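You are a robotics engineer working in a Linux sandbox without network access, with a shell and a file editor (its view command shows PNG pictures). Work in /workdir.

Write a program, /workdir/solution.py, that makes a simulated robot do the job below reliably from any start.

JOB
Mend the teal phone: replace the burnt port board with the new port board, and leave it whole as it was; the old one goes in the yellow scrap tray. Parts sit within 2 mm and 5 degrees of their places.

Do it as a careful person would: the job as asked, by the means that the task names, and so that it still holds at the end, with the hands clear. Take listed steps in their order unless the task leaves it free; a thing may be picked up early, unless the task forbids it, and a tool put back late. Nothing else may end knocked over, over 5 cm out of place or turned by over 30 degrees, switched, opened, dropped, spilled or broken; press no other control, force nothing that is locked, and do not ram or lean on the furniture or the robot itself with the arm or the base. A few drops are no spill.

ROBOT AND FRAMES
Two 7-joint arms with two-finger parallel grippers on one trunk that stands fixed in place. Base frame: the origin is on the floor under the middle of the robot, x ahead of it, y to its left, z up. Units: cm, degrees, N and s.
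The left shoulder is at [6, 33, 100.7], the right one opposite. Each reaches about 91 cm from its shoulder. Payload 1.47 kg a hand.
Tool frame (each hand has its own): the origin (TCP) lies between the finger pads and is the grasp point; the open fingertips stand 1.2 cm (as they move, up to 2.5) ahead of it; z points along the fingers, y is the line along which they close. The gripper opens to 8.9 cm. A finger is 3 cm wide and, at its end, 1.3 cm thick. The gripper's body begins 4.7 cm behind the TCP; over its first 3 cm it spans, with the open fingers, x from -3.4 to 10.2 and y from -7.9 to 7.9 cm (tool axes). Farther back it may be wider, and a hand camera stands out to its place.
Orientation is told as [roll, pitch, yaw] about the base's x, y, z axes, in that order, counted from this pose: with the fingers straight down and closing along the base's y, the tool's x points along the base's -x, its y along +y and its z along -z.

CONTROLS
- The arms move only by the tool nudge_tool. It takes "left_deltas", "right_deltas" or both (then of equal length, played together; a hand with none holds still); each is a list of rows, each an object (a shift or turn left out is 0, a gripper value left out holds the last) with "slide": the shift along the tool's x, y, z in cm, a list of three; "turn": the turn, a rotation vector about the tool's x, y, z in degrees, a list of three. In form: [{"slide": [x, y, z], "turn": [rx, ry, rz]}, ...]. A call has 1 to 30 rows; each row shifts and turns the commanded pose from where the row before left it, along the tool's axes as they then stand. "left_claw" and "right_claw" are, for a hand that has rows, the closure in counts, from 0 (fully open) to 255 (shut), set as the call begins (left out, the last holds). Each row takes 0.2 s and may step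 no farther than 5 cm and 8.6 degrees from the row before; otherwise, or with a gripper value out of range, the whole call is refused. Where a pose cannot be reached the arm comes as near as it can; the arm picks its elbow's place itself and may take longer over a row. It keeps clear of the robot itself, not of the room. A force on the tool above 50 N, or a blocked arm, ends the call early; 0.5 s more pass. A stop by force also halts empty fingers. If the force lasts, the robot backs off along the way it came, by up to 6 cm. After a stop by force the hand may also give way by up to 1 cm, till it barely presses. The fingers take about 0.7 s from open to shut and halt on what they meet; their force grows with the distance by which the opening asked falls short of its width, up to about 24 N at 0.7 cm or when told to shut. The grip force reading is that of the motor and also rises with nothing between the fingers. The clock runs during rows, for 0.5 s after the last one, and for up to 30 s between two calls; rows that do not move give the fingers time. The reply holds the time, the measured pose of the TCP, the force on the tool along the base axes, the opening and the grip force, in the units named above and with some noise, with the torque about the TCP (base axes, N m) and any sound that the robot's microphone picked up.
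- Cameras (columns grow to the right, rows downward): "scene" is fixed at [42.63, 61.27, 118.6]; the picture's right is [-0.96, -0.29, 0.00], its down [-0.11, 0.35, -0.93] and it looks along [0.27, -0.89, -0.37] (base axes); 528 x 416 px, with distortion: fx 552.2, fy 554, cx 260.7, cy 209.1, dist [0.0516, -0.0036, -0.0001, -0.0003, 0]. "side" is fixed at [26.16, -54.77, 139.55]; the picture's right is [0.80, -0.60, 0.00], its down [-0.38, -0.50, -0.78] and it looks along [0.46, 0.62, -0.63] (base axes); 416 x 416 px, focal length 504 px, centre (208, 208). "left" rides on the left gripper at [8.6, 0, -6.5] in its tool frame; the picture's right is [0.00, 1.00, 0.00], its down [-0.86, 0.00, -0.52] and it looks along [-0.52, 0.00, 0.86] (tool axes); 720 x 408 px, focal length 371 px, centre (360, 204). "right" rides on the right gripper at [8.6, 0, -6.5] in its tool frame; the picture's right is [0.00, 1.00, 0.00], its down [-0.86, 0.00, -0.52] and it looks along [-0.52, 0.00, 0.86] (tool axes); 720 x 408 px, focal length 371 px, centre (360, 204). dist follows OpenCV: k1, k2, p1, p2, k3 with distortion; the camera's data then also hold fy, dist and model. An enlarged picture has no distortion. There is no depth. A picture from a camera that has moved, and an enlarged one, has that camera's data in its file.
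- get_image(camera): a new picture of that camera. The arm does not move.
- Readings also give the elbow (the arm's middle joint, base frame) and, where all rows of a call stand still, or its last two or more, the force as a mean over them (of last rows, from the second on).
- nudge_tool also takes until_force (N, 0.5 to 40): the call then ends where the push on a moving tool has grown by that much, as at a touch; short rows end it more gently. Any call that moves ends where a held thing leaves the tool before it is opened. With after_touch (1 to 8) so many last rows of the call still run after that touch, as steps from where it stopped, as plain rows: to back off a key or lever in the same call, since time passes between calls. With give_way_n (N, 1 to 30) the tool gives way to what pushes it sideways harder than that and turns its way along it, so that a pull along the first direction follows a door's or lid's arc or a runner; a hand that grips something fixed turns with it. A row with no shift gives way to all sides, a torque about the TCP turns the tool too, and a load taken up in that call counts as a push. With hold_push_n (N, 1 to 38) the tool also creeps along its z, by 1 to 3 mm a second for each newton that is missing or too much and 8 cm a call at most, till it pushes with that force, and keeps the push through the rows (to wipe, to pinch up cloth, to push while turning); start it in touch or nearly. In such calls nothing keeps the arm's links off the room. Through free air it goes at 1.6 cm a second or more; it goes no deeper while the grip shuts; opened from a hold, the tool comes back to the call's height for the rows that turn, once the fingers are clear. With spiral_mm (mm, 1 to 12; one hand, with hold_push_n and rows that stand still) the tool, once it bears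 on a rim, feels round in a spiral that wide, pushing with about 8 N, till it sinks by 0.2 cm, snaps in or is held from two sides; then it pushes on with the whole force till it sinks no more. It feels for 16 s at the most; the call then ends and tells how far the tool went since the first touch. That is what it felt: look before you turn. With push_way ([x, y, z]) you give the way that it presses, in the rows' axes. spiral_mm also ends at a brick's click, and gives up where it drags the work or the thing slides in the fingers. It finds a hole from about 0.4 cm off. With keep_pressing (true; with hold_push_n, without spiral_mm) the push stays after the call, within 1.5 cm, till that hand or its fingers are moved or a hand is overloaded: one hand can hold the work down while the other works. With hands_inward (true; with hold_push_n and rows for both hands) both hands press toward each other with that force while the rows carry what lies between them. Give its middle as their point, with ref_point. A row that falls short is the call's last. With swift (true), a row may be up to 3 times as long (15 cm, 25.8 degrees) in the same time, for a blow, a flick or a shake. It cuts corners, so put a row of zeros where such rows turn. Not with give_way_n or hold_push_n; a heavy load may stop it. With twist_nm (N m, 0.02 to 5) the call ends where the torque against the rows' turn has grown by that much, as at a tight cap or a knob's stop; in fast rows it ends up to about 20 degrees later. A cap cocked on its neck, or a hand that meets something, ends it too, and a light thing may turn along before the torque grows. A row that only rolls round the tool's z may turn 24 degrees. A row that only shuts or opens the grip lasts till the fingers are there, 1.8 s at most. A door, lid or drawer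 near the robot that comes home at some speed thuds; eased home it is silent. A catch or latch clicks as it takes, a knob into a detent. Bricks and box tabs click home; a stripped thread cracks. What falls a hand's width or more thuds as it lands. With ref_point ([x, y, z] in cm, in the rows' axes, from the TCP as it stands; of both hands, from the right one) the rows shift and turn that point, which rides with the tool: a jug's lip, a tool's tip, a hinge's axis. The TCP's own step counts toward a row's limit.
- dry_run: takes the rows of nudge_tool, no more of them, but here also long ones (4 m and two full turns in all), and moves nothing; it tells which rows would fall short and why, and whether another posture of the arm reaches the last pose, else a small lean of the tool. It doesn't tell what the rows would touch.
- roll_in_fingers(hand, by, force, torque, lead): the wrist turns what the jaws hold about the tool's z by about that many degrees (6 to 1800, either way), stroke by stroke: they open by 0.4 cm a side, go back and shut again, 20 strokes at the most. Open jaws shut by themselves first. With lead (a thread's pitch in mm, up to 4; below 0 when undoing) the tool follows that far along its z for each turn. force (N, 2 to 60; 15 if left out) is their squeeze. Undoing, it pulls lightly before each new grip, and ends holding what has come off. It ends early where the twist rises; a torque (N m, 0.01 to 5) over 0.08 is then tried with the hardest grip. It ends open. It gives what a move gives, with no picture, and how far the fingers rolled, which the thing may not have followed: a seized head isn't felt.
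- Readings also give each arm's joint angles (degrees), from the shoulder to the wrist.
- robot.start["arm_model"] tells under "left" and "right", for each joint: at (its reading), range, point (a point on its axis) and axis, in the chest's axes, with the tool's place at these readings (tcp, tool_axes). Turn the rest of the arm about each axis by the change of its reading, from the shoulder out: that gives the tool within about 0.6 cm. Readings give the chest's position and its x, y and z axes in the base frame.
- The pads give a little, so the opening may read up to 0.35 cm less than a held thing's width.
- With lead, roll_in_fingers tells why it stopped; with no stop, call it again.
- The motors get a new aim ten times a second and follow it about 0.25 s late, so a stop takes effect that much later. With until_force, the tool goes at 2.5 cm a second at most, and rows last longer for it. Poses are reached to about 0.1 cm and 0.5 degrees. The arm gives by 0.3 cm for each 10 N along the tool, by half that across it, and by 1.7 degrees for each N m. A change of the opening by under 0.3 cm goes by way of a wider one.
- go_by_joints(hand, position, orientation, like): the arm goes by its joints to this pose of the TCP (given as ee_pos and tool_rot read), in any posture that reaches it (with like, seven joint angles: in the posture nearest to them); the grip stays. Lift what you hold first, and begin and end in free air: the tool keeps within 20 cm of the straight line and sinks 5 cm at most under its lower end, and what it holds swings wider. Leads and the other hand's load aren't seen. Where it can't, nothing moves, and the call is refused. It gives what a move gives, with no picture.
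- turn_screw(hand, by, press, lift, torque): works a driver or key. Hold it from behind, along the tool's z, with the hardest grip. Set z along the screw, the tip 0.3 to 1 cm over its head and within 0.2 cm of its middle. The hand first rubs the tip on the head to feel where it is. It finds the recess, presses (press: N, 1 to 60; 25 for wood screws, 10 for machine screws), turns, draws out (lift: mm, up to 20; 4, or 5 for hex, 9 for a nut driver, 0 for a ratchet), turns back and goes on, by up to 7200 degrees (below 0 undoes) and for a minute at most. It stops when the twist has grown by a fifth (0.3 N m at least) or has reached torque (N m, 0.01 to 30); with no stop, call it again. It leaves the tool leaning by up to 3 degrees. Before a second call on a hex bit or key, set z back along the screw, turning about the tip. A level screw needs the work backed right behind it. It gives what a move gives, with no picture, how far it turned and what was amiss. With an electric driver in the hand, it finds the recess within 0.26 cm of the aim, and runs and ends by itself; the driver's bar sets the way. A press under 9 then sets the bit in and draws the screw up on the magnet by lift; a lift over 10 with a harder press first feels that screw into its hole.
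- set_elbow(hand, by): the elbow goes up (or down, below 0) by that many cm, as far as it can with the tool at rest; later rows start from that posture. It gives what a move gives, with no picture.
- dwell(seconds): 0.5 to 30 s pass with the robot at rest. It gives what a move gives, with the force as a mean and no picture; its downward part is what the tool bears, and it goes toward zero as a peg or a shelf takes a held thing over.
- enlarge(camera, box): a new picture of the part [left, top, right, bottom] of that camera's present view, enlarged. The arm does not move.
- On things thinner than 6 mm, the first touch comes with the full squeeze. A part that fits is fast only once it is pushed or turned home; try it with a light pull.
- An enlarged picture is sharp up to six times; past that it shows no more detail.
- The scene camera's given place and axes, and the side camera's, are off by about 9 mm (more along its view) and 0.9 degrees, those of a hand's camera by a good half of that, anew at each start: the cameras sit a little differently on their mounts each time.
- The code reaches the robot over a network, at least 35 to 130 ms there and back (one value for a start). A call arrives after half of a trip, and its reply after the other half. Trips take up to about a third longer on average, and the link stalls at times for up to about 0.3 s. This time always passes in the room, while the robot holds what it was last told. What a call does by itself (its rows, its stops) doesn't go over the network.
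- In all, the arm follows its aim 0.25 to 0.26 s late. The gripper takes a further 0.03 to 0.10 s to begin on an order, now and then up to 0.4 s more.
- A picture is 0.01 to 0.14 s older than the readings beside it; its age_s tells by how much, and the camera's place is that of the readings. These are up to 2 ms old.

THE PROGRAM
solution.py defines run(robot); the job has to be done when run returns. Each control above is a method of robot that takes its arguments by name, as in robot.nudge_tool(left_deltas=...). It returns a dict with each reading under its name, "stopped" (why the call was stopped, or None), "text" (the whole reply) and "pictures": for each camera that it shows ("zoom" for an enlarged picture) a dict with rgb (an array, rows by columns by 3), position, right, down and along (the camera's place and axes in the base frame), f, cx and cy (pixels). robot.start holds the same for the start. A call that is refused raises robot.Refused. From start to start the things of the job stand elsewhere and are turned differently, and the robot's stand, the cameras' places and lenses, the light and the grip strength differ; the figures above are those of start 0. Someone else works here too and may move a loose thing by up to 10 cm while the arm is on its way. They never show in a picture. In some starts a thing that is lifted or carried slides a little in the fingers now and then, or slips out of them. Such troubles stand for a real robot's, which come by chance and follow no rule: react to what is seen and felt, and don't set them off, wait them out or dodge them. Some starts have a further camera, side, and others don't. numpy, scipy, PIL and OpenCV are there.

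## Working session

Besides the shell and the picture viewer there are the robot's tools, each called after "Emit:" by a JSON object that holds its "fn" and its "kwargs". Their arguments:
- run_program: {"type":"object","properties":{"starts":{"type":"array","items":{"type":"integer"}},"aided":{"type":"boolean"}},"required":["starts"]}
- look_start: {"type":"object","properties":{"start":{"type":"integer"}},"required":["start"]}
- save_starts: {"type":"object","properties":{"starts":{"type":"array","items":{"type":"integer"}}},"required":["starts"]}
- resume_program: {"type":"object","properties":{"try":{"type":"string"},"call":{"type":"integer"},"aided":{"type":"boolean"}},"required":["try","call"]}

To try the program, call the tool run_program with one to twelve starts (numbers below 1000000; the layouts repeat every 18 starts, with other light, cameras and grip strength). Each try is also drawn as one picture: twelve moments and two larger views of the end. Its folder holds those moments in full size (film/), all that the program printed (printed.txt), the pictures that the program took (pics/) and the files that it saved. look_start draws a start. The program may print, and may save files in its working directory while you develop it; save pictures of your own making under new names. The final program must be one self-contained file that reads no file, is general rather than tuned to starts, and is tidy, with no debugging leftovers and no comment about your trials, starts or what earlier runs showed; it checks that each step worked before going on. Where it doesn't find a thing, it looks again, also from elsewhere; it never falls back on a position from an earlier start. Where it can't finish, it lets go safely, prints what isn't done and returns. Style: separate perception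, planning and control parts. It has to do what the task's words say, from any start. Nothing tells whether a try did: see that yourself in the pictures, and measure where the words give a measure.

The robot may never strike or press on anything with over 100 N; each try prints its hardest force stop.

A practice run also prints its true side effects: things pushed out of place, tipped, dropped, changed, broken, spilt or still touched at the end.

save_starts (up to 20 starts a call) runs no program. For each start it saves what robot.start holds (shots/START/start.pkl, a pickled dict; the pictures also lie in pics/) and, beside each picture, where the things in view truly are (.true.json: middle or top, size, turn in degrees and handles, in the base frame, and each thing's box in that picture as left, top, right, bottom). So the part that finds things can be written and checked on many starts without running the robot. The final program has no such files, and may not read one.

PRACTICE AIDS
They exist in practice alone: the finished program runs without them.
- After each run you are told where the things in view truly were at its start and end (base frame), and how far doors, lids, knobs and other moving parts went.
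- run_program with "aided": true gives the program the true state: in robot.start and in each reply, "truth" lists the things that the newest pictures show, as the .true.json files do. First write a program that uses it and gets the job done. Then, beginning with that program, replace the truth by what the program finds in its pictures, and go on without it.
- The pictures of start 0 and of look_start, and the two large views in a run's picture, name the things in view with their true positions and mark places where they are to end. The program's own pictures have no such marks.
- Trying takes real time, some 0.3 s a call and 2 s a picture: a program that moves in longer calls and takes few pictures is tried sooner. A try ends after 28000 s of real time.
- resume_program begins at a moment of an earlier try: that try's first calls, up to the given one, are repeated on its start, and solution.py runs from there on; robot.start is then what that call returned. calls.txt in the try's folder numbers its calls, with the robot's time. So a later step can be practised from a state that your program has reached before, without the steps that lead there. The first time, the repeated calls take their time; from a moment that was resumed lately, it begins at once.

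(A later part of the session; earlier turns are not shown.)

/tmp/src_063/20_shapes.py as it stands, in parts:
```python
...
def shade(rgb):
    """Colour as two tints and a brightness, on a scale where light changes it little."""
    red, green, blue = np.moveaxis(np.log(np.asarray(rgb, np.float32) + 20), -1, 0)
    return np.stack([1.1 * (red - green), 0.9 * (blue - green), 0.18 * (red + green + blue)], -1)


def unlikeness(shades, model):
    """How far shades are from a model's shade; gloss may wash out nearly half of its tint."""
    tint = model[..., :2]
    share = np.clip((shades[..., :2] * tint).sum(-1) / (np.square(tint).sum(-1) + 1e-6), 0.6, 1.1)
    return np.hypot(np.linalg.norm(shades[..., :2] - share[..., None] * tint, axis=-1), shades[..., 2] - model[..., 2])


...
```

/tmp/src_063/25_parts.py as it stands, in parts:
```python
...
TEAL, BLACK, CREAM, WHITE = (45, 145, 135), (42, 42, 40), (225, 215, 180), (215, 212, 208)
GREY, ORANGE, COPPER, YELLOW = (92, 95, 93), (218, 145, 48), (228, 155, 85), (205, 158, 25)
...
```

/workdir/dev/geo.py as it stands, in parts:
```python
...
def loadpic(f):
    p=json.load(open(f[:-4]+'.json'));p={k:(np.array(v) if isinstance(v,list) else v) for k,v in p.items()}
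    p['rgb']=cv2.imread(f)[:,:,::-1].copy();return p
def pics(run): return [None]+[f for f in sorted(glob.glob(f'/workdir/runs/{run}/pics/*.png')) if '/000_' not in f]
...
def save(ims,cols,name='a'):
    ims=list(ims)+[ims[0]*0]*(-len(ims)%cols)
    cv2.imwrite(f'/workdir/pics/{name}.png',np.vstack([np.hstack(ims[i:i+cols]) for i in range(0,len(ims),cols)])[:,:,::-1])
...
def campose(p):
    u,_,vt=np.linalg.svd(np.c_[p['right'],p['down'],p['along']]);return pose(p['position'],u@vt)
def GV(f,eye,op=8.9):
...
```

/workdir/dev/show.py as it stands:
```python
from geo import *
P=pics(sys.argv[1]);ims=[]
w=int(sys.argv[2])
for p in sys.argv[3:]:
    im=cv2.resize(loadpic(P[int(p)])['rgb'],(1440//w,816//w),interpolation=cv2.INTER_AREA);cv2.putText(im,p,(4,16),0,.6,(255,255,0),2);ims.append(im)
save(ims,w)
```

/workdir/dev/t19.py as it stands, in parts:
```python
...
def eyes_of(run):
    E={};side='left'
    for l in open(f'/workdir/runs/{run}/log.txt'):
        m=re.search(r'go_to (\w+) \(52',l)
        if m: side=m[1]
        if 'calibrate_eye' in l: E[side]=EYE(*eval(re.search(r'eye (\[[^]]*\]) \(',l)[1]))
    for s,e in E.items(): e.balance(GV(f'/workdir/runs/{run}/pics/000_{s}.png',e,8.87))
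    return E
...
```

Emit:
{"fn": "run_program", "kwargs": {"starts": [7000,7001,7002,7003,7004,7005,7006,7007,7008,7009,7010,7011]}}

```text
start 7000: the program ran to its end; ended at 496 s after 325 calls; force stops 0; side effects: none; picture: runs/065_start7000/film.png
truly, at the start (base frame, cm): new port board middle [60.9, -20.7, 75.6], turned 12.0 degrees; teal back cover middle [63.0, 1.0, 76.8], turned -90.0 degrees; scrap top [75.5, -18.0, 74.6], turned -90.0 degrees; board rest middle [60.9, -20.7, 74.8], turned -78.0 degrees; orange phone middle [59.0, -41.0, 74.6], turned -86.0 degrees
truly, at the end (base frame, cm): new port board middle [63.0, 6.0, 76.6], turned -90.0 degrees; grey speaker frame middle [63.0, 1.0, 76.7], turned -90.0 degrees; orange phone battery middle [63.0, 1.4, 76.8], turned -90.0 degrees; teal back cover middle [63.0, 1.0, 76.8], turned -90.0 degrees; burnt port board middle [76.3, -17.6, 74.8], turned 172.0 degrees; scrap top [75.5, -18.0, 74.6], turned -90.0 degrees; board rest middle [60.9, -20.7, 74.8], turned -78.0 degrees; orange phone middle [59.0, -41.0, 74.6], turned -86.0 degrees; yellow scrap tray middle [75.5, -18.0, 75.1], turned -90.0 degrees; new phone screen middle [74.0, -42.0, 75.6], turned 90.0 degrees; screen rest middle [74.0, -42.0, 74.8], turned -90.0 degrees
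Starting over with the burnt board: the part slipped out of the fingers.
The phone is whole again with its new port board, and the burnt one is in the scrap tray.

start 7001: the program ran to its end; ended at 523 s after 336 calls; force stops 0; side effects: none; picture: runs/065_start7001/film.png
truly, at the start (base frame, cm): new port board middle [60.8, -6.7, 75.6], turned -32.0 degrees; teal back cover middle [63.0, 11.0, 76.8], turned -90.0 degrees; scrap top [72.0, 12.3, 74.6], turned -107.0 degrees; board rest middle [60.8, -6.7, 74.8], turned -122.0 degrees; orange phone middle [59.0, -31.0, 74.6], turned -86.0 degrees; yellow scrap tray middle [72.0, 12.3, 75.1], turned -107.0 degrees
truly, at the end (base frame, cm): new port board middle [63.0, 15.9, 76.6], turned -90.0 degrees; teal back cover middle [63.0, 11.0, 76.8], turned -90.0 degrees; burnt port board middle [72.0, 12.2, 74.8], turned -107.0 degrees; scrap top [72.0, 12.3, 74.6], turned -107.0 degrees; yellow scrap tray middle [72.0, 12.3, 75.1], turned -107.0 degrees; board rest middle [60.7, -6.7, 74.8], turned -122.0 degrees; orange phone middle [59.0, -31.0, 74.6], turned -86.0 degrees; screen press middle [62.5, -51.0, 76.5], turned -90.0 degrees
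Starting over with the new board: the part slipped out of the fingers.
Starting over with the battery: the part slipped out of the fingers.
The phone is whole again with its new port board, and the burnt one is in the scrap tray.

start 7002: the program ran to its end; ended at 359 s after 216 calls; force stops 0; side effects: none; picture: runs/065_start7002/film.png
truly, at the start (base frame, cm): new port board middle [69.6, -25.6, 75.6], turned 27.0 degrees; teal back cover middle [63.0, -4.0, 76.8], turned -90.0 degrees; scrap top [72.3, 1.7, 74.6], turned -1.0 degrees; orange phone middle [59.0, -46.0, 74.6], turned -86.0 degrees; board rest middle [69.6, -25.6, 74.8], turned -63.0 degrees; yellow scrap tray middle [72.3, 1.7, 75.1], turned -1.0 degrees; new phone screen middle [74.0, -47.0, 75.6], turned 90.0 degrees; screen rest middle [74.0, -47.0, 74.8], turned -90.0 degrees
truly, at the end (base frame, cm): new port board middle [63.0, 1.0, 76.6], turned -90.0 degrees; teal back cover middle [63.0, -4.0, 76.8], turned -90.0 degrees; burnt port board middle [70.8, 1.8, 74.8], turned -91.0 degrees; scrap top [72.3, 1.7, 74.6], turned -1.0 degrees; board rest middle [69.6, -25.6, 74.8], turned -63.0 degrees; orange phone middle [59.0, -46.0, 74.6], turned -86.0 degrees; yellow scrap tray middle [72.3, 1.7, 75.1], turned -1.0 degrees; new phone screen middle [74.0, -47.0, 75.6], turned 90.0 degrees; screen rest middle [74.0, -47.0, 74.8], turned -90.0 degrees
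The phone is whole again with its new port board, and the burnt one is in the scrap tray.

start 7003: the program ran to its end; ended at 354 s after 223 calls; force stops 0; side effects: none; picture: runs/065_start7003/film.png
truly, at the start (base frame, cm): new port board middle [53.3, -13.3, 75.6], turned -11.0 degrees; teal back cover middle [58.0, 6.0, 76.8], turned -90.0 degrees; scrap top [63.7, -7.1, 74.6], turned 43.0 degrees; board rest middle [53.3, -13.3, 74.8], turned -101.0 degrees; orange phone middle [54.0, -36.0, 74.6], turned -86.0 degrees; yellow scrap tray middle [63.7, -7.1, 75.1], turned 43.0 degrees
truly, at the end (base frame, cm): new port board middle [58.0, 11.0, 76.6], turned -90.0 degrees; grey speaker frame middle [58.0, 6.0, 76.7], turned -90.0 degrees; orange phone battery middle [58.0, 6.4, 76.8], turned -90.0 degrees; teal back cover middle [58.0, 6.0, 76.8], turned -90.0 degrees; burnt port board middle [63.8, -7.1, 74.8], turned -92.0 degrees; scrap top [63.7, -7.1, 74.6], turned 43.0 degrees; orange phone middle [54.0, -36.0, 74.6], turned -86.0 degrees; yellow scrap tray middle [63.7, -7.1, 75.1], turned 43.0 degrees; screen press middle [57.5, -56.0, 76.5], turned -90.0 degrees; board rest middle [53.3, -13.3, 74.8], turned -101.0 degrees; phone leaflet middle [89.2, 5.4, 87.3], turned -90.0 degrees; new phone screen middle [69.0, -37.0, 75.6], turned 90.0 degrees
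Starting over with the battery: the part slipped out of the fingers.
The phone is whole again with its new port board, and the burnt one is in the scrap tray.

start 7004: the program ran to its end; ended at 404 s after 248 calls; force stops 0; side effects: none; picture: runs/065_start7004/film.png
truly, at the start (base frame, cm): new port board middle [52.7, -10.6, 75.6], turned 7.0 degrees; teal back cover middle [53.0, 6.0, 76.8], turned -90.0 degrees; scrap top [65.5, -13.0, 74.6], turned -90.0 degrees; board rest middle [52.7, -10.6, 74.8], turned -83.0 degrees; yellow scrap tray middle [65.5, -13.0, 75.1], turned -90.0 degrees; orange phone middle [49.0, -36.0, 74.6], turned -86.0 degrees; new phone screen middle [64.0, -37.0, 75.6], turned 90.0 degrees; screen rest middle [64.0, -37.0, 74.8], turned -90.0 degrees
truly, at the end (base frame, cm): new port board middle [53.0, 11.0, 76.6], turned -90.0 degrees; grey speaker frame middle [53.0, 6.0, 76.7], turned -90.0 degrees; orange phone battery middle [53.0, 6.4, 76.8], turned -90.0 degrees; teal back cover middle [53.0, 6.0, 76.8], turned -90.0 degrees; burnt port board middle [65.5, -13.1, 74.8], turned -90.0 degrees; scrap top [65.5, -13.0, 74.6], turned -90.0 degrees; orange phone middle [49.0, -36.0, 74.6], turned -86.0 degrees; screen press middle [52.5, -56.0, 76.5], turned -90.0 degrees; phone leaflet middle [84.9, 6.0, 87.3], turned -90.0 degrees; board rest middle [52.7, -10.6, 74.8], turned -83.0 degrees; new phone screen middle [64.0, -37.0, 75.6], turned 90.0 degrees; screen rest middle [64.0, -37.0, 74.8], turned -90.0 degrees; yellow scrap tray middle [65.5, -13.0, 75.1], turned -90.0 degrees
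The phone is whole again with its new port board, and the burnt one is in the scrap tray.

start 7005: the program ran to its end; ended at 662 s after 394 calls; force stops 0; side effects: none; picture: runs/065_start7005/film.png
truly, at the start (base frame, cm): new port board middle [63.6, -13.1, 75.6], turned -7.0 degrees; teal back cover middle [68.0, 6.0, 76.8], turned -90.0 degrees; burnt port board middle [68.0, 11.0, 76.6], turned -90.0 degrees; scrap top [73.5, -8.8, 74.6], turned -148.0 degrees; board rest middle [63.6, -13.1, 74.8], turned -97.0 degrees; orange phone middle [64.0, -36.0, 74.6], turned -86.0 degrees; yellow scrap tray middle [73.5, -8.8, 75.1], turned -148.0 degrees
truly, at the end (base frame, cm): new port board middle [68.0, 11.0, 76.6], turned -90.0 degrees; teal back cover middle [68.0, 6.0, 76.8], turned -90.0 degrees; burnt port board middle [73.0, -8.1, 74.8], turned -102.0 degrees; scrap top [73.5, -8.8, 74.6], turned -148.0 degrees; orange phone middle [64.0, -36.0, 74.6], turned -86.0 degrees; board rest middle [63.6, -13.1, 74.8], turned -97.0 degrees; yellow scrap tray middle [73.5, -8.8, 75.1], turned -148.0 degrees
Starting over with the new board: the part slipped out of the fingers.
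The phone is whole again with its new port board, and the burnt one is in the scrap tray.

start 7006: the program ran to its end; ended at 359 s after 233 calls; force stops 0; side effects: none; picture: runs/065_start7006/film.png
truly, at the start (base frame, cm): new port board middle [66.8, 0.6, 75.6], turned -7.0 degrees; teal back cover middle [68.0, 16.0, 76.8], turned -90.0 degrees; scrap top [77.8, 17.9, 74.6], turned 98.0 degrees; board rest middle [66.8, 0.6, 74.8], turned -97.0 degrees; orange phone middle [64.0, -26.0, 74.6], turned -86.0 degrees
truly, at the end (base frame, cm): new port board middle [68.0, 21.0, 76.6], turned -90.0 degrees; teal back cover middle [68.0, 16.0, 76.8], turned -90.0 degrees; burnt port board middle [77.7, 18.1, 74.8], turned -82.0 degrees; scrap top [77.8, 17.9, 74.6], turned 98.0 degrees; board rest middle [66.8, 0.6, 74.8], turned -97.0 degrees; yellow scrap tray middle [77.8, 17.9, 75.1], turned 98.0 degrees; screen press middle [67.5, -46.0, 76.5], turned -90.0 degrees; orange phone middle [64.0, -26.0, 74.6], turned -86.0 degrees
The phone is whole again with its new port board, and the burnt one is in the scrap tray.

start 7007: the program ran to its end; ended at 483 s after 291 calls; force stops 0; side effects: none; picture: runs/065_start7007/film.png
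truly, at the start (base frame, cm): new port board middle [62.2, -13.7, 75.6], turned 25.0 degrees; teal back cover middle [68.0, 6.0, 76.8], turned -90.0 degrees; scrap top [72.7, -10.1, 74.6], turned 97.0 degrees; board rest middle [62.2, -13.7, 74.8], turned -65.0 degrees; orange phone middle [64.0, -36.0, 74.6], turned -86.0 degrees; yellow scrap tray middle [72.7, -10.1, 75.1], turned 97.0 degrees
truly, at the end (base frame, cm): new port board middle [68.0, 11.0, 76.6], turned -90.0 degrees; teal back cover middle [68.0, 6.0, 76.8], turned -90.0 degrees; burnt port board middle [72.6, -10.0, 74.8], turned -128.0 degrees; scrap top [72.7, -10.1, 74.6], turned 97.0 degrees; orange phone middle [64.0, -36.0, 74.6], turned -86.0 degrees; board rest middle [62.2, -13.7, 74.8], turned -65.0 degrees; yellow scrap tray middle [72.7, -10.1, 75.1], turned 97.0 degrees
Starting over with the battery: the part slipped out of the fingers.
Starting over with the battery: the part slipped out of the fingers.
The phone is whole again with its new port board, and the burnt one is in the scrap tray.

start 7008: the program ran to its end; ended at 411 s after 258 calls; force stops 0; side effects: none; picture: runs/065_start7008/film.png
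truly, at the start (base frame, cm): new port board middle [61.0, -20.4, 75.6], turned 23.0 degrees; teal back cover middle [68.0, 1.0, 76.8], turned -90.0 degrees; scrap top [74.6, -12.2, 74.6], turned -158.0 degrees; board rest middle [61.0, -20.4, 74.8], turned -67.0 degrees; orange phone middle [64.0, -41.0, 74.6], turned -86.0 degrees
truly, at the end (base frame, cm): new port board middle [68.0, 6.0, 76.6], turned -90.0 degrees; grey speaker frame middle [68.0, 1.0, 76.7], turned -90.0 degrees; orange phone battery middle [68.0, 1.4, 76.8], turned -90.0 degrees; teal back cover middle [68.0, 1.0, 76.8], turned -90.0 degrees; burnt port board middle [74.6, -12.2, 74.8], turned -68.0 degrees; scrap top [74.6, -12.1, 74.6], turned -158.0 degrees; board rest middle [61.1, -20.4, 74.8], turned -67.0 degrees; yellow scrap tray middle [74.6, -12.1, 75.1], turned -158.0 degrees; orange phone middle [64.0, -41.0, 74.6], turned -86.0 degrees; new phone screen middle [79.0, -42.0, 75.6], turned 90.0 degrees; screen rest middle [79.0, -42.0, 74.8], turned -90.0 degrees
The phone is whole again with its new port board, and the burnt one is in the scrap tray.

start 7009: the program ran to its end; ended at 335 s after 210 calls; force stops 0; side effects: none; picture: runs/065_start7009/film.png
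truly, at the start (base frame, cm): new port board middle [65.5, -31.4, 75.6], turned -12.0 degrees; teal back cover middle [58.0, -4.0, 76.8], turned -90.0 degrees; scrap top [65.2, -18.1, 74.6], turned 34.0 degrees; orange phone middle [54.0, -46.0, 74.6], turned -86.0 degrees; board rest middle [65.5, -31.4, 74.8], turned -102.0 degrees; yellow scrap tray middle [65.2, -18.1, 75.1], turned 34.0 degrees; new phone screen middle [69.0, -47.0, 75.6], turned 90.0 degrees
truly, at the end (base frame, cm): new port board middle [58.0, 1.0, 76.6], turned -90.0 degrees; teal back cover middle [58.0, -4.0, 76.8], turned -90.0 degrees; burnt port board middle [65.2, -18.0, 74.8], turned -101.0 degrees; scrap top [65.2, -18.1, 74.6], turned 34.0 degrees; yellow scrap tray middle [65.2, -18.1, 75.1], turned 34.0 degrees; board rest middle [65.5, -31.4, 74.8], turned -102.0 degrees; orange phone middle [54.0, -46.0, 74.6], turned -86.0 degrees; new phone screen middle [69.0, -47.0, 75.6], turned 90.0 degrees; screen rest middle [69.0, -47.0, 74.8], turned -90.0 degrees; phone leaflet middle [89.6, -2.9, 87.3], turned -90.0 degrees
The phone is whole again with its new port board, and the burnt one is in the scrap tray.

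start 7010: the program ran to its end; ended at 420 s after 261 calls; force stops 0; side effects: none; picture: runs/065_start7010/film.png
truly, at the start (base frame, cm): new port board middle [52.8, -11.1, 75.6], turned 21.0 degrees; teal back cover middle [58.0, 1.0, 76.8], turned -90.0 degrees; scrap top [70.5, -18.0, 74.6], turned -90.0 degrees; orange phone middle [54.0, -41.0, 74.6], turned -86.0 degrees; board rest middle [52.8, -11.1, 74.8], turned -69.0 degrees; new phone screen middle [69.0, -42.0, 75.6], turned 90.0 degrees; screen rest middle [69.0, -42.0, 74.8], turned -90.0 degrees; yellow scrap tray middle [70.5, -18.0, 75.1], turned -90.0 degrees; screen press middle [57.5, -61.0, 76.5], turned -90.0 degrees; phone leaflet middle [89.9, 1.0, 87.3], turned -90.0 degrees
truly, at the end (base frame, cm): new port board middle [58.0, 6.0, 76.6], turned -90.0 degrees; grey speaker frame middle [58.0, 1.0, 76.7], turned -90.0 degrees; orange phone battery middle [58.0, 1.4, 76.8], turned -90.0 degrees; teal back cover middle [58.0, 1.0, 76.8], turned -90.0 degrees; burnt port board middle [70.4, -18.1, 74.8], turned -90.0 degrees; scrap top [70.5, -18.0, 74.6], turned -90.0 degrees; board rest middle [52.8, -11.1, 74.8], turned -69.0 degrees; yellow scrap tray middle [70.5, -18.0, 75.1], turned -90.0 degrees; orange phone middle [54.0, -41.0, 74.6], turned -86.0 degrees; new phone screen middle [69.0, -42.0, 75.6], turned 90.0 degrees; screen rest middle [69.0, -42.0, 74.8], turned -90.0 degrees
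The phone is whole again with its new port board, and the burnt one is in the scrap tray.

start 7011: the program ran to its end; ended at 441 s after 271 calls; force stops 0; side effects: none; picture: runs/065_start7011/film.png
truly, at the start (base frame, cm): new port board middle [70.3, -5.2, 75.6], turned 23.0 degrees; teal back cover middle [63.0, 1.0, 76.8], turned -90.0 degrees; scrap top [75.5, -18.0, 74.6], turned -90.0 degrees; orange phone middle [59.0, -41.0, 74.6], turned -86.0 degrees
truly, at the end (base frame, cm): new port board middle [63.0, 6.0, 76.6], turned -90.0 degrees; grey speaker frame middle [63.0, 1.0, 76.7], turned -90.0 degrees; orange phone battery middle [63.0, 1.4, 76.8], turned -90.0 degrees; teal back cover middle [63.0, 1.0, 76.8], turned -90.0 degrees; burnt port board middle [75.5, -17.9, 74.8], turned -90.0 degrees; scrap top [75.5, -17.9, 74.6], turned -90.0 degrees; orange phone middle [59.0, -41.0, 74.6], turned -86.0 degrees; yellow scrap tray middle [75.5, -17.9, 75.1], turned -90.0 degrees; board rest middle [70.3, -5.2, 74.8], turned -67.0 degrees; new phone screen middle [74.0, -42.0, 75.6], turned 90.0 degrees; screen rest middle [74.0, -42.0, 74.8], turned -90.0 degrees
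The phone is whole again with its new port board, and the burnt one is in the scrap tray.
```

```bash
cd /workdir/dev; cat > sheet.py <<'E'
from geo import *
ims=[];ends=[]
for run in sorted(glob.glob(f'/workdir/runs/{sys.argv[1]}_*')):
    run=run.split('/')[-1];P=pics(run);best=None
    for f in P[:0:-1]:
        if 'zoom' not in f: continue
        im=cv2.imread(f)[:,:,::-1];sh=shade(cv2.resize(im,(180,102),interpolation=cv2.INTER_AREA))[25:77,55:125]
        if (unlikeness(sh,shade(ORANGE))<.3).mean()>.25 and (unlikeness(sh,shade(CREAM))<.25).mean()>.04 and (unlikeness(sh,shade(YELLOW))<unlikeness(sh,shade(ORANGE))).mean()<2:
            p=loadpic(f)
            if 'position' in p:
                best=f;break
    def lab(im,t):
        im=cv2.resize(np.ascontiguousarray(im),(400,227),interpolation=cv2.INTER_AREA);cv2.putText(im,t,(4,16),0,.55,(255,255,0),2);return im
    ims.append(lab(cv2.imread(best)[:,:,::-1],run[4:]+' '+best.split('/')[-1][:3]+'/'+P[-1].split('/')[-1][:3]))
    F=sorted(glob.glob(f'/workdir/runs/{run}/film/*.png'))
    im=cv2.imread([f for f in F if 'scene' in f or 1][11])[:,:,::-1];im=cv2.resize(np.ascontiguousarray(im),(400,315),interpolation=cv2.INTER_AREA);cv2.putText(im,run[4:],(4,16),0,.55,(255,255,0),2);ends.append(im)
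save(ims,4,'a');save(ends,4,'b')
E
ls ../runs/065_start7000/film; python sheet.py 065
```

```text
00_0s.png
01_28s.png
02_53s.png
03_79s.png
04_103s.png
05_128s.png
06_172s.png
07_215s.png
08_271s.png
09_335s.png
10_416s.png
11_496s.png
```

View /workdir/pics/a.png

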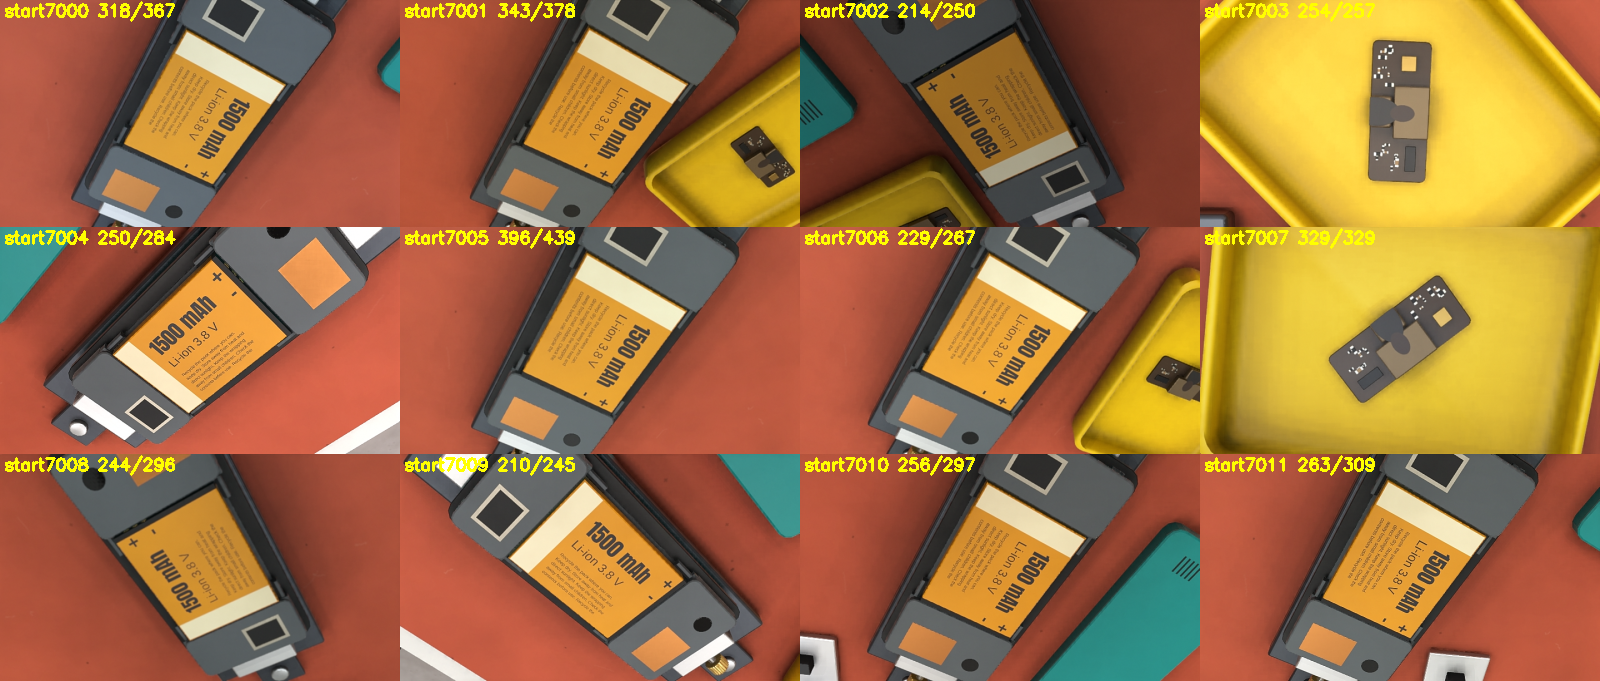

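View /workdir/pics/b.png

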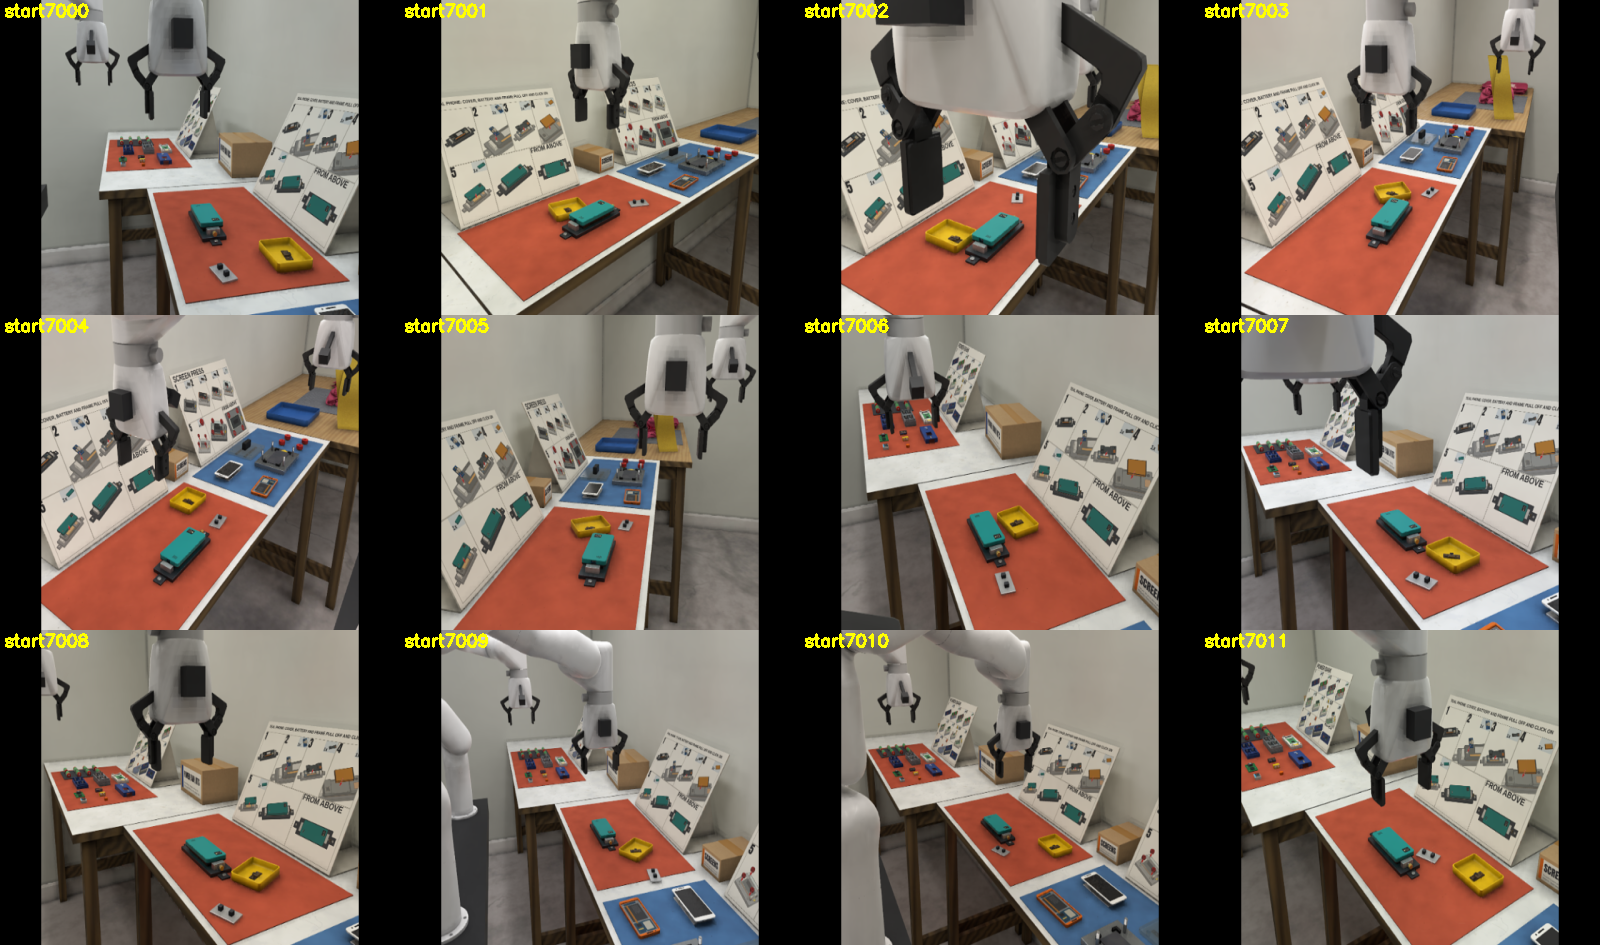

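```bash
cd /workdir; for f in runs/0{48,49,60,61,63,64}_*/log.txt; do grep -H -B3 'slipped' $f | grep -v '^--' | sed -E 's#runs/##; s#/log.txt##; s/ +/ /g' | tail -n +2 | cut -c1-200; done | grep -v SETBACK | head -70
```

```text
048_start63- 89.6 c50 p16 . l 2 [62.96, 1.48, 80.04] [0.2, 0.3, 90.2] F [-0.4, 0.3, -0.2] w 4.41 21.9 
048_start63- 91.7 c51 p16 . l 7 [61.98, 17.22, 79.98] [0.3, 0.2, 90.1] F [-0.1, 0.1, -0.4] w 3.52 0.0 stopped in row 7 (left hand): the held thing left the tool; 
049_start100- 97.9 c56 p16 . l 2 [67.9, 6.46, 79.98] [0.1, -0.4, -90.1] F [0.8, -1.2, -0.5] w 4.43 21.7 heard: pop
049_start100- 100.9 c57 p16 . l 12 [61.39, 6.09, 79.93] [0.2, 0.1, -174.1] F [-0.2, -0.3, 0.7] w 3.62 0.1 stopped in row 12 (left hand): the held thing left the tool;
049_start107- 271.6 c166 p43 . l 6 [62.06, 27.02, 79.96] [0.0, -0.3, 90.2] F [0.1, 0.0, -1.4] w 4.4 23.2 
049_start107- 274.0 c167 p43 . l 7 [63.12, 11.34, 80.01] [0.1, -0.3, 90.2] F [-0.3, -0.3, 0.1] w 3.63 0.0 stopped in row 7 (left hand): the held thing left the tool; 
049_start109- 197.9 c124 p35 . l 4 [53.25, -13.35, 79.83] [0.2, 0.0, -101.7] F [-0.3, -0.3, -0.6] w 1.59 8.0 
049_start109- 201.0 c125 p35 . l 11 [57.95, 10.83, 79.84] [0.1, 0.1, 179.7] F [-0.2, 0.1, -1.1] w 1.24 0.0 stopped in row 11 (left hand): the held thing left the tool;
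060_start300- 395.7 c242 p61 . r 6 [54.96, 15.65, 79.79] [0.0, 0.0, 89.7] F [-0.1, -0.5, -1.1] w 5.25 22.4 
060_start300- 397.9 c243 p61 . r 8 [57.74, -2.82, 79.56] [0.0, 0.0, 90.1] F [0.5, -0.5, -0.9] w 4.39 0.0 stopped in row 8 (right hand): the held thing left the tool;
060_start301- 339.4 c203 p57 . l 6 [76.06, 23.77, 79.63] [-0.3, 0.0, 90.2] F [0.9, -0.4, -1.0] w 5.25 27.5 
060_start301- 341.4 c204 p57 . l 8 [69.32, 9.87, 79.66] [-0.3, 0.1, 90.3] F [0.0, 1.1, -0.2] w 4.42 0.1 stopped in row 8 (left hand): the held thing left the tool; 
060_start302- 300.4 c194 p50 . r 3 [58.0, 11.99, 76.6] [-0.1, -0.3, -90.3] F [-0.4, -0.4, 0.1] w 4.42 23.2 
060_start302- 302.2 c195 p50 . r 6 [58.01, 12.07, 79.4] [0.0, -0.3, -90.3] F [-0.9, -1.0, 0.7] w 3.64 0.0 stopped in row 6 (right hand): the held thing left the tool;
060_start310- 201.9 c127 p35 . l 4 [66.92, 0.59, 79.86] [0.1, 0.2, -96.8] F [-0.1, -0.7, 0.1] w 1.58 10.1 
060_start310- 204.1 c128 p35 . l 12 [67.6, 13.0, 79.84] [0.0, 0.3, -146.5] F [-0.3, 1.4, 0.7] w 1.19 0.0 stopped in row 8 (left hand): the held thing left the tool; 
061_start12413- 346.0 c204 p61 . l 3 [52.74, 31.04, 76.48] [0.1, 0.1, -94.0] F [-0.4, -0.5, 0.3] w 5.25 28.2 
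061_start12413- 348.6 c205 p61 . l 6 [52.8, 31.05, 79.59] [0.1, 0.2, -94.0] F [-0.3, -0.3, 0.5] w 4.34 0.2 stopped in row 6 (left hand): the held thing left the tool; 
063_start1402- 90.9 c50 p16 . l 3 [62.99, 1.39, 78.97] [-0.1, -0.2, -90.1] F [0.2, 0.2, -0.4] w 4.4 27.5 heard: pop
063_start1402- 91.9 c51 p16 . l 2 [63.01, 1.45, 80.07] [0.0, -0.2, -90.1] F [-0.4, -0.1, -0.5] w 3.32 0.1 
063_start400- 108.2 c61 p21 . l 2 [67.98, 16.49, 80.04] [0.3, 0.2, -89.9] F [0.2, 0.1, -0.6] w 4.39 24.8 heard: pop
063_start400- 110.6 c62 p21 . l 12 [63.22, 16.11, 80.06] [-0.2, 0.2, -152.0] F [0.7, -0.3, -0.1] w 3.65 0.1 stopped in row 9 (left hand): the held thing left the tool; 
063_start403- 120.3 c74 p21 . r 2 [57.89, -8.36, 79.53] [0.0, -0.1, -89.7] F [0.0, -1.6, 0.2] w 5.23 22.4 heard: pop
063_start403- 122.7 c75 p21 . r 8 [52.85, -26.57, 79.54] [0.0, -0.1, -89.7] F [-0.6, -0.3, 0.4] w 4.4 0.2 stopped in row 8 (right hand): the held thing left the tool;
063_start403- 234.5 c148 p43 . r 3 [65.55, -31.36, 78.07] [0.2, 0.0, -102.1] F [0.4, 0.3, 0.6] w 1.61 10.6 
063_start403- 235.9 c149 p43 . r 4 [65.52, -31.35, 80.0] [0.2, 0.0, -102.1] F [0.4, -1.2, 0.7] w 1.61 10.2 
063_start403- 238.2 c150 p43 . r 13 [61.25, -12.35, 79.94] [-0.3, -0.2, -146.1] F [-0.7, 2.3, 0.1] w 1.17 0.1 stopped in row 9 (right hand): the held thing left the tool;
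063_start405- 334.1 c210 p55 . l 6 [62.13, 17.0, 79.97] [0.0, 0.0, 90.0] F [-0.2, 0.4, 0.0] w 4.41 27.6 
063_start405- 336.0 c211 p55 . l 7 [63.1, 3.34, 80.04] [0.1, 0.2, 90.1] F [0.0, 0.1, -0.8] w 3.62 0.4 stopped in row 7 (left hand): the held thing left the tool; 
063_start407- 123.5 c77 p21 . l 2 [58.02, 6.74, 79.66] [0.2, -0.1, -90.1] F [-0.2, 0.8, -0.2] w 5.23 18.3 heard: pop
063_start407- 125.9 c78 p21 . l 8 [57.07, 25.89, 79.59] [0.1, -0.1, -90.1] F [-0.1, -0.1, 0.1] w 4.42 0.0 stopped in row 8 (left hand): the held thing left the tool; 
063_start410- 90.5 c57 p16 . r 7 [67.03, -16.03, 80.11] [0.3, -0.2, -90.2] F [-0.2, -0.5, -0.3] w 4.41 26.7 
063_start410- 91.9 c58 p16 . r 6 [67.01, -16.0, 78.84] [0.3, -0.2, -90.1] F [-1.4, -0.6, -0.5] w 3.6 0.0 stopped in row 4 (right hand): the held thing left the tool;
064_start504- 143.0 c84 p27 . r 2 [62.96, -3.54, 80.02] [0.2, 0.0, 89.8] F [-0.3, 0.3, -0.3] w 4.39 27.3 heard: pop
064_start504- 144.0 c85 p27 . r 1 [63.85, -4.48, 80.06] [0.1, 0.0, 89.8] F [0.1, -1.5, 0.4] w 3.28 0.0 
064_start504- 271.6 c167 p54 . r 1 [61.5, 1.77, 79.14] [-0.3, -15.5, -87.7] F [-0.2, -0.6, -0.5] w 6.22 0.1 
064_start504- 273.0 c168 p54 . r 3 [61.49, 1.78, 79.14] [0.2, -15.7, -87.8] F [0.1, -0.8, 0.8] w 5.23 22.5 
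064_start504- 274.8 c169 p54 . r 6 [61.48, 1.78, 82.4] [0.2, -15.7, -87.8] F [-0.6, 0.2, 0.4] w 4.39 0.0 
064_start504- 894.1 c543 p202 . r 3 [56.81, 6.57, 76.51] [0.2, 0.2, -95.0] F [0.0, -0.5, 0.2] w 5.24 27.0 
064_start504- 895.9 c544 p202 . r 6 [56.9, 6.51, 79.76] [0.2, 0.2, -95.0] F [0.4, -0.8, -0.5] w 5.24 27.5 
064_start504- 898.2 c545 p202 . r 5 [63.0, 0.64, 79.77] [0.2, 0.3, -89.8] F [-0.7, 0.3, 0.1] w 4.39 0.0 stopped in row 5 (right hand): the held thing left the tool;
064_start504-1137.8 c700 p258 . r 2 [68.01, -7.1, 78.41] [-3.1, -9.4, -179.3] F [0.6, 0.0, -0.7] w 6.88 0.2 
064_start504-1139.2 c701 p258 . r 3 [68.02, -7.1, 78.44] [-3.1, -9.4, -179.3] F [-0.5, -0.3, -0.1] w 5.9 27.7 
064_start504-1140.4 c702 p258 . r 6 [67.91, -7.09, 79.21] [-3.1, -9.5, -179.3] F [-0.3, 0.2, 1.0] w 5.13 0.0 stopped in row 3 (right hand): the held thing left the tool;
064_start507- 163.2 c100 p29 . l 5 [61.02, -4.19, 79.65] [-0.2, -0.1, -90.1] F [-0.6, -0.2, 0.4] w 5.11 1.5 
064_start507- 164.3 c101 p29 . l 6 [61.05, -4.22, 79.0] [-0.2, -0.1, -90.1] F [0.5, 0.0, 0.3] w 4.38 0.1 stopped in row 3 (left hand): the held thing left the tool; 
064_start507- 441.3 c260 p86 . l 3 [60.98, 8.95, 76.82] [0.1, 0.3, -89.9] F [-0.7, -0.2, 0.7] w 1.6 10.4 
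064_start507- 443.1 c261 p86 . l 6 [61.0, 8.85, 79.94] [0.2, 0.3, -89.9] F [-0.1, -0.2, 0.7] w 1.6 10.6 
064_start507- 445.5 c262 p86 . l 8 [65.96, 10.41, 79.92] [-0.4, 0.2, -153.9] F [0.5, 0.0, -0.7] w 1.13 0.1 stopped in row 8 (left hand): the held thing left the tool; 
064_start510- 131.3 c79 p24 . l 3 [67.99, 1.42, 78.96] [0.2, 0.0, -90.2] F [-0.4, 0.1, 0.5] w 4.41 24.4 
064_start510- 132.2 c80 p24 . l 2 [68.04, 1.39, 80.06] [0.2, 0.0, -90.1] F [0.5, -0.3, -0.8] w 3.58 1.7 heard: pop
064_start511- 97.7 c58 p21 . r 2 [58.02, -3.48, 79.98] [0.1, 0.1, 90.0] F [0.2, 0.7, -0.5] w 4.39 25.1 
064_start511- 99.2 c59 p21 . r 4 [58.06, 6.58, 80.06] [0.1, 0.1, 90.0] F [-0.1, 0.9, 0.4] w 3.46 0.0 stopped in row 4 (right hand): the held thing left the tool;
```

```bash
cd /workdir/dev; n=$(ls ../runs/065_start7007/pics/*.png | grep -v /000_ | wc -l); python show.py 065_start7007 4 $(seq $((n-17)) $((n-6)))
```

```text
(no output)
```

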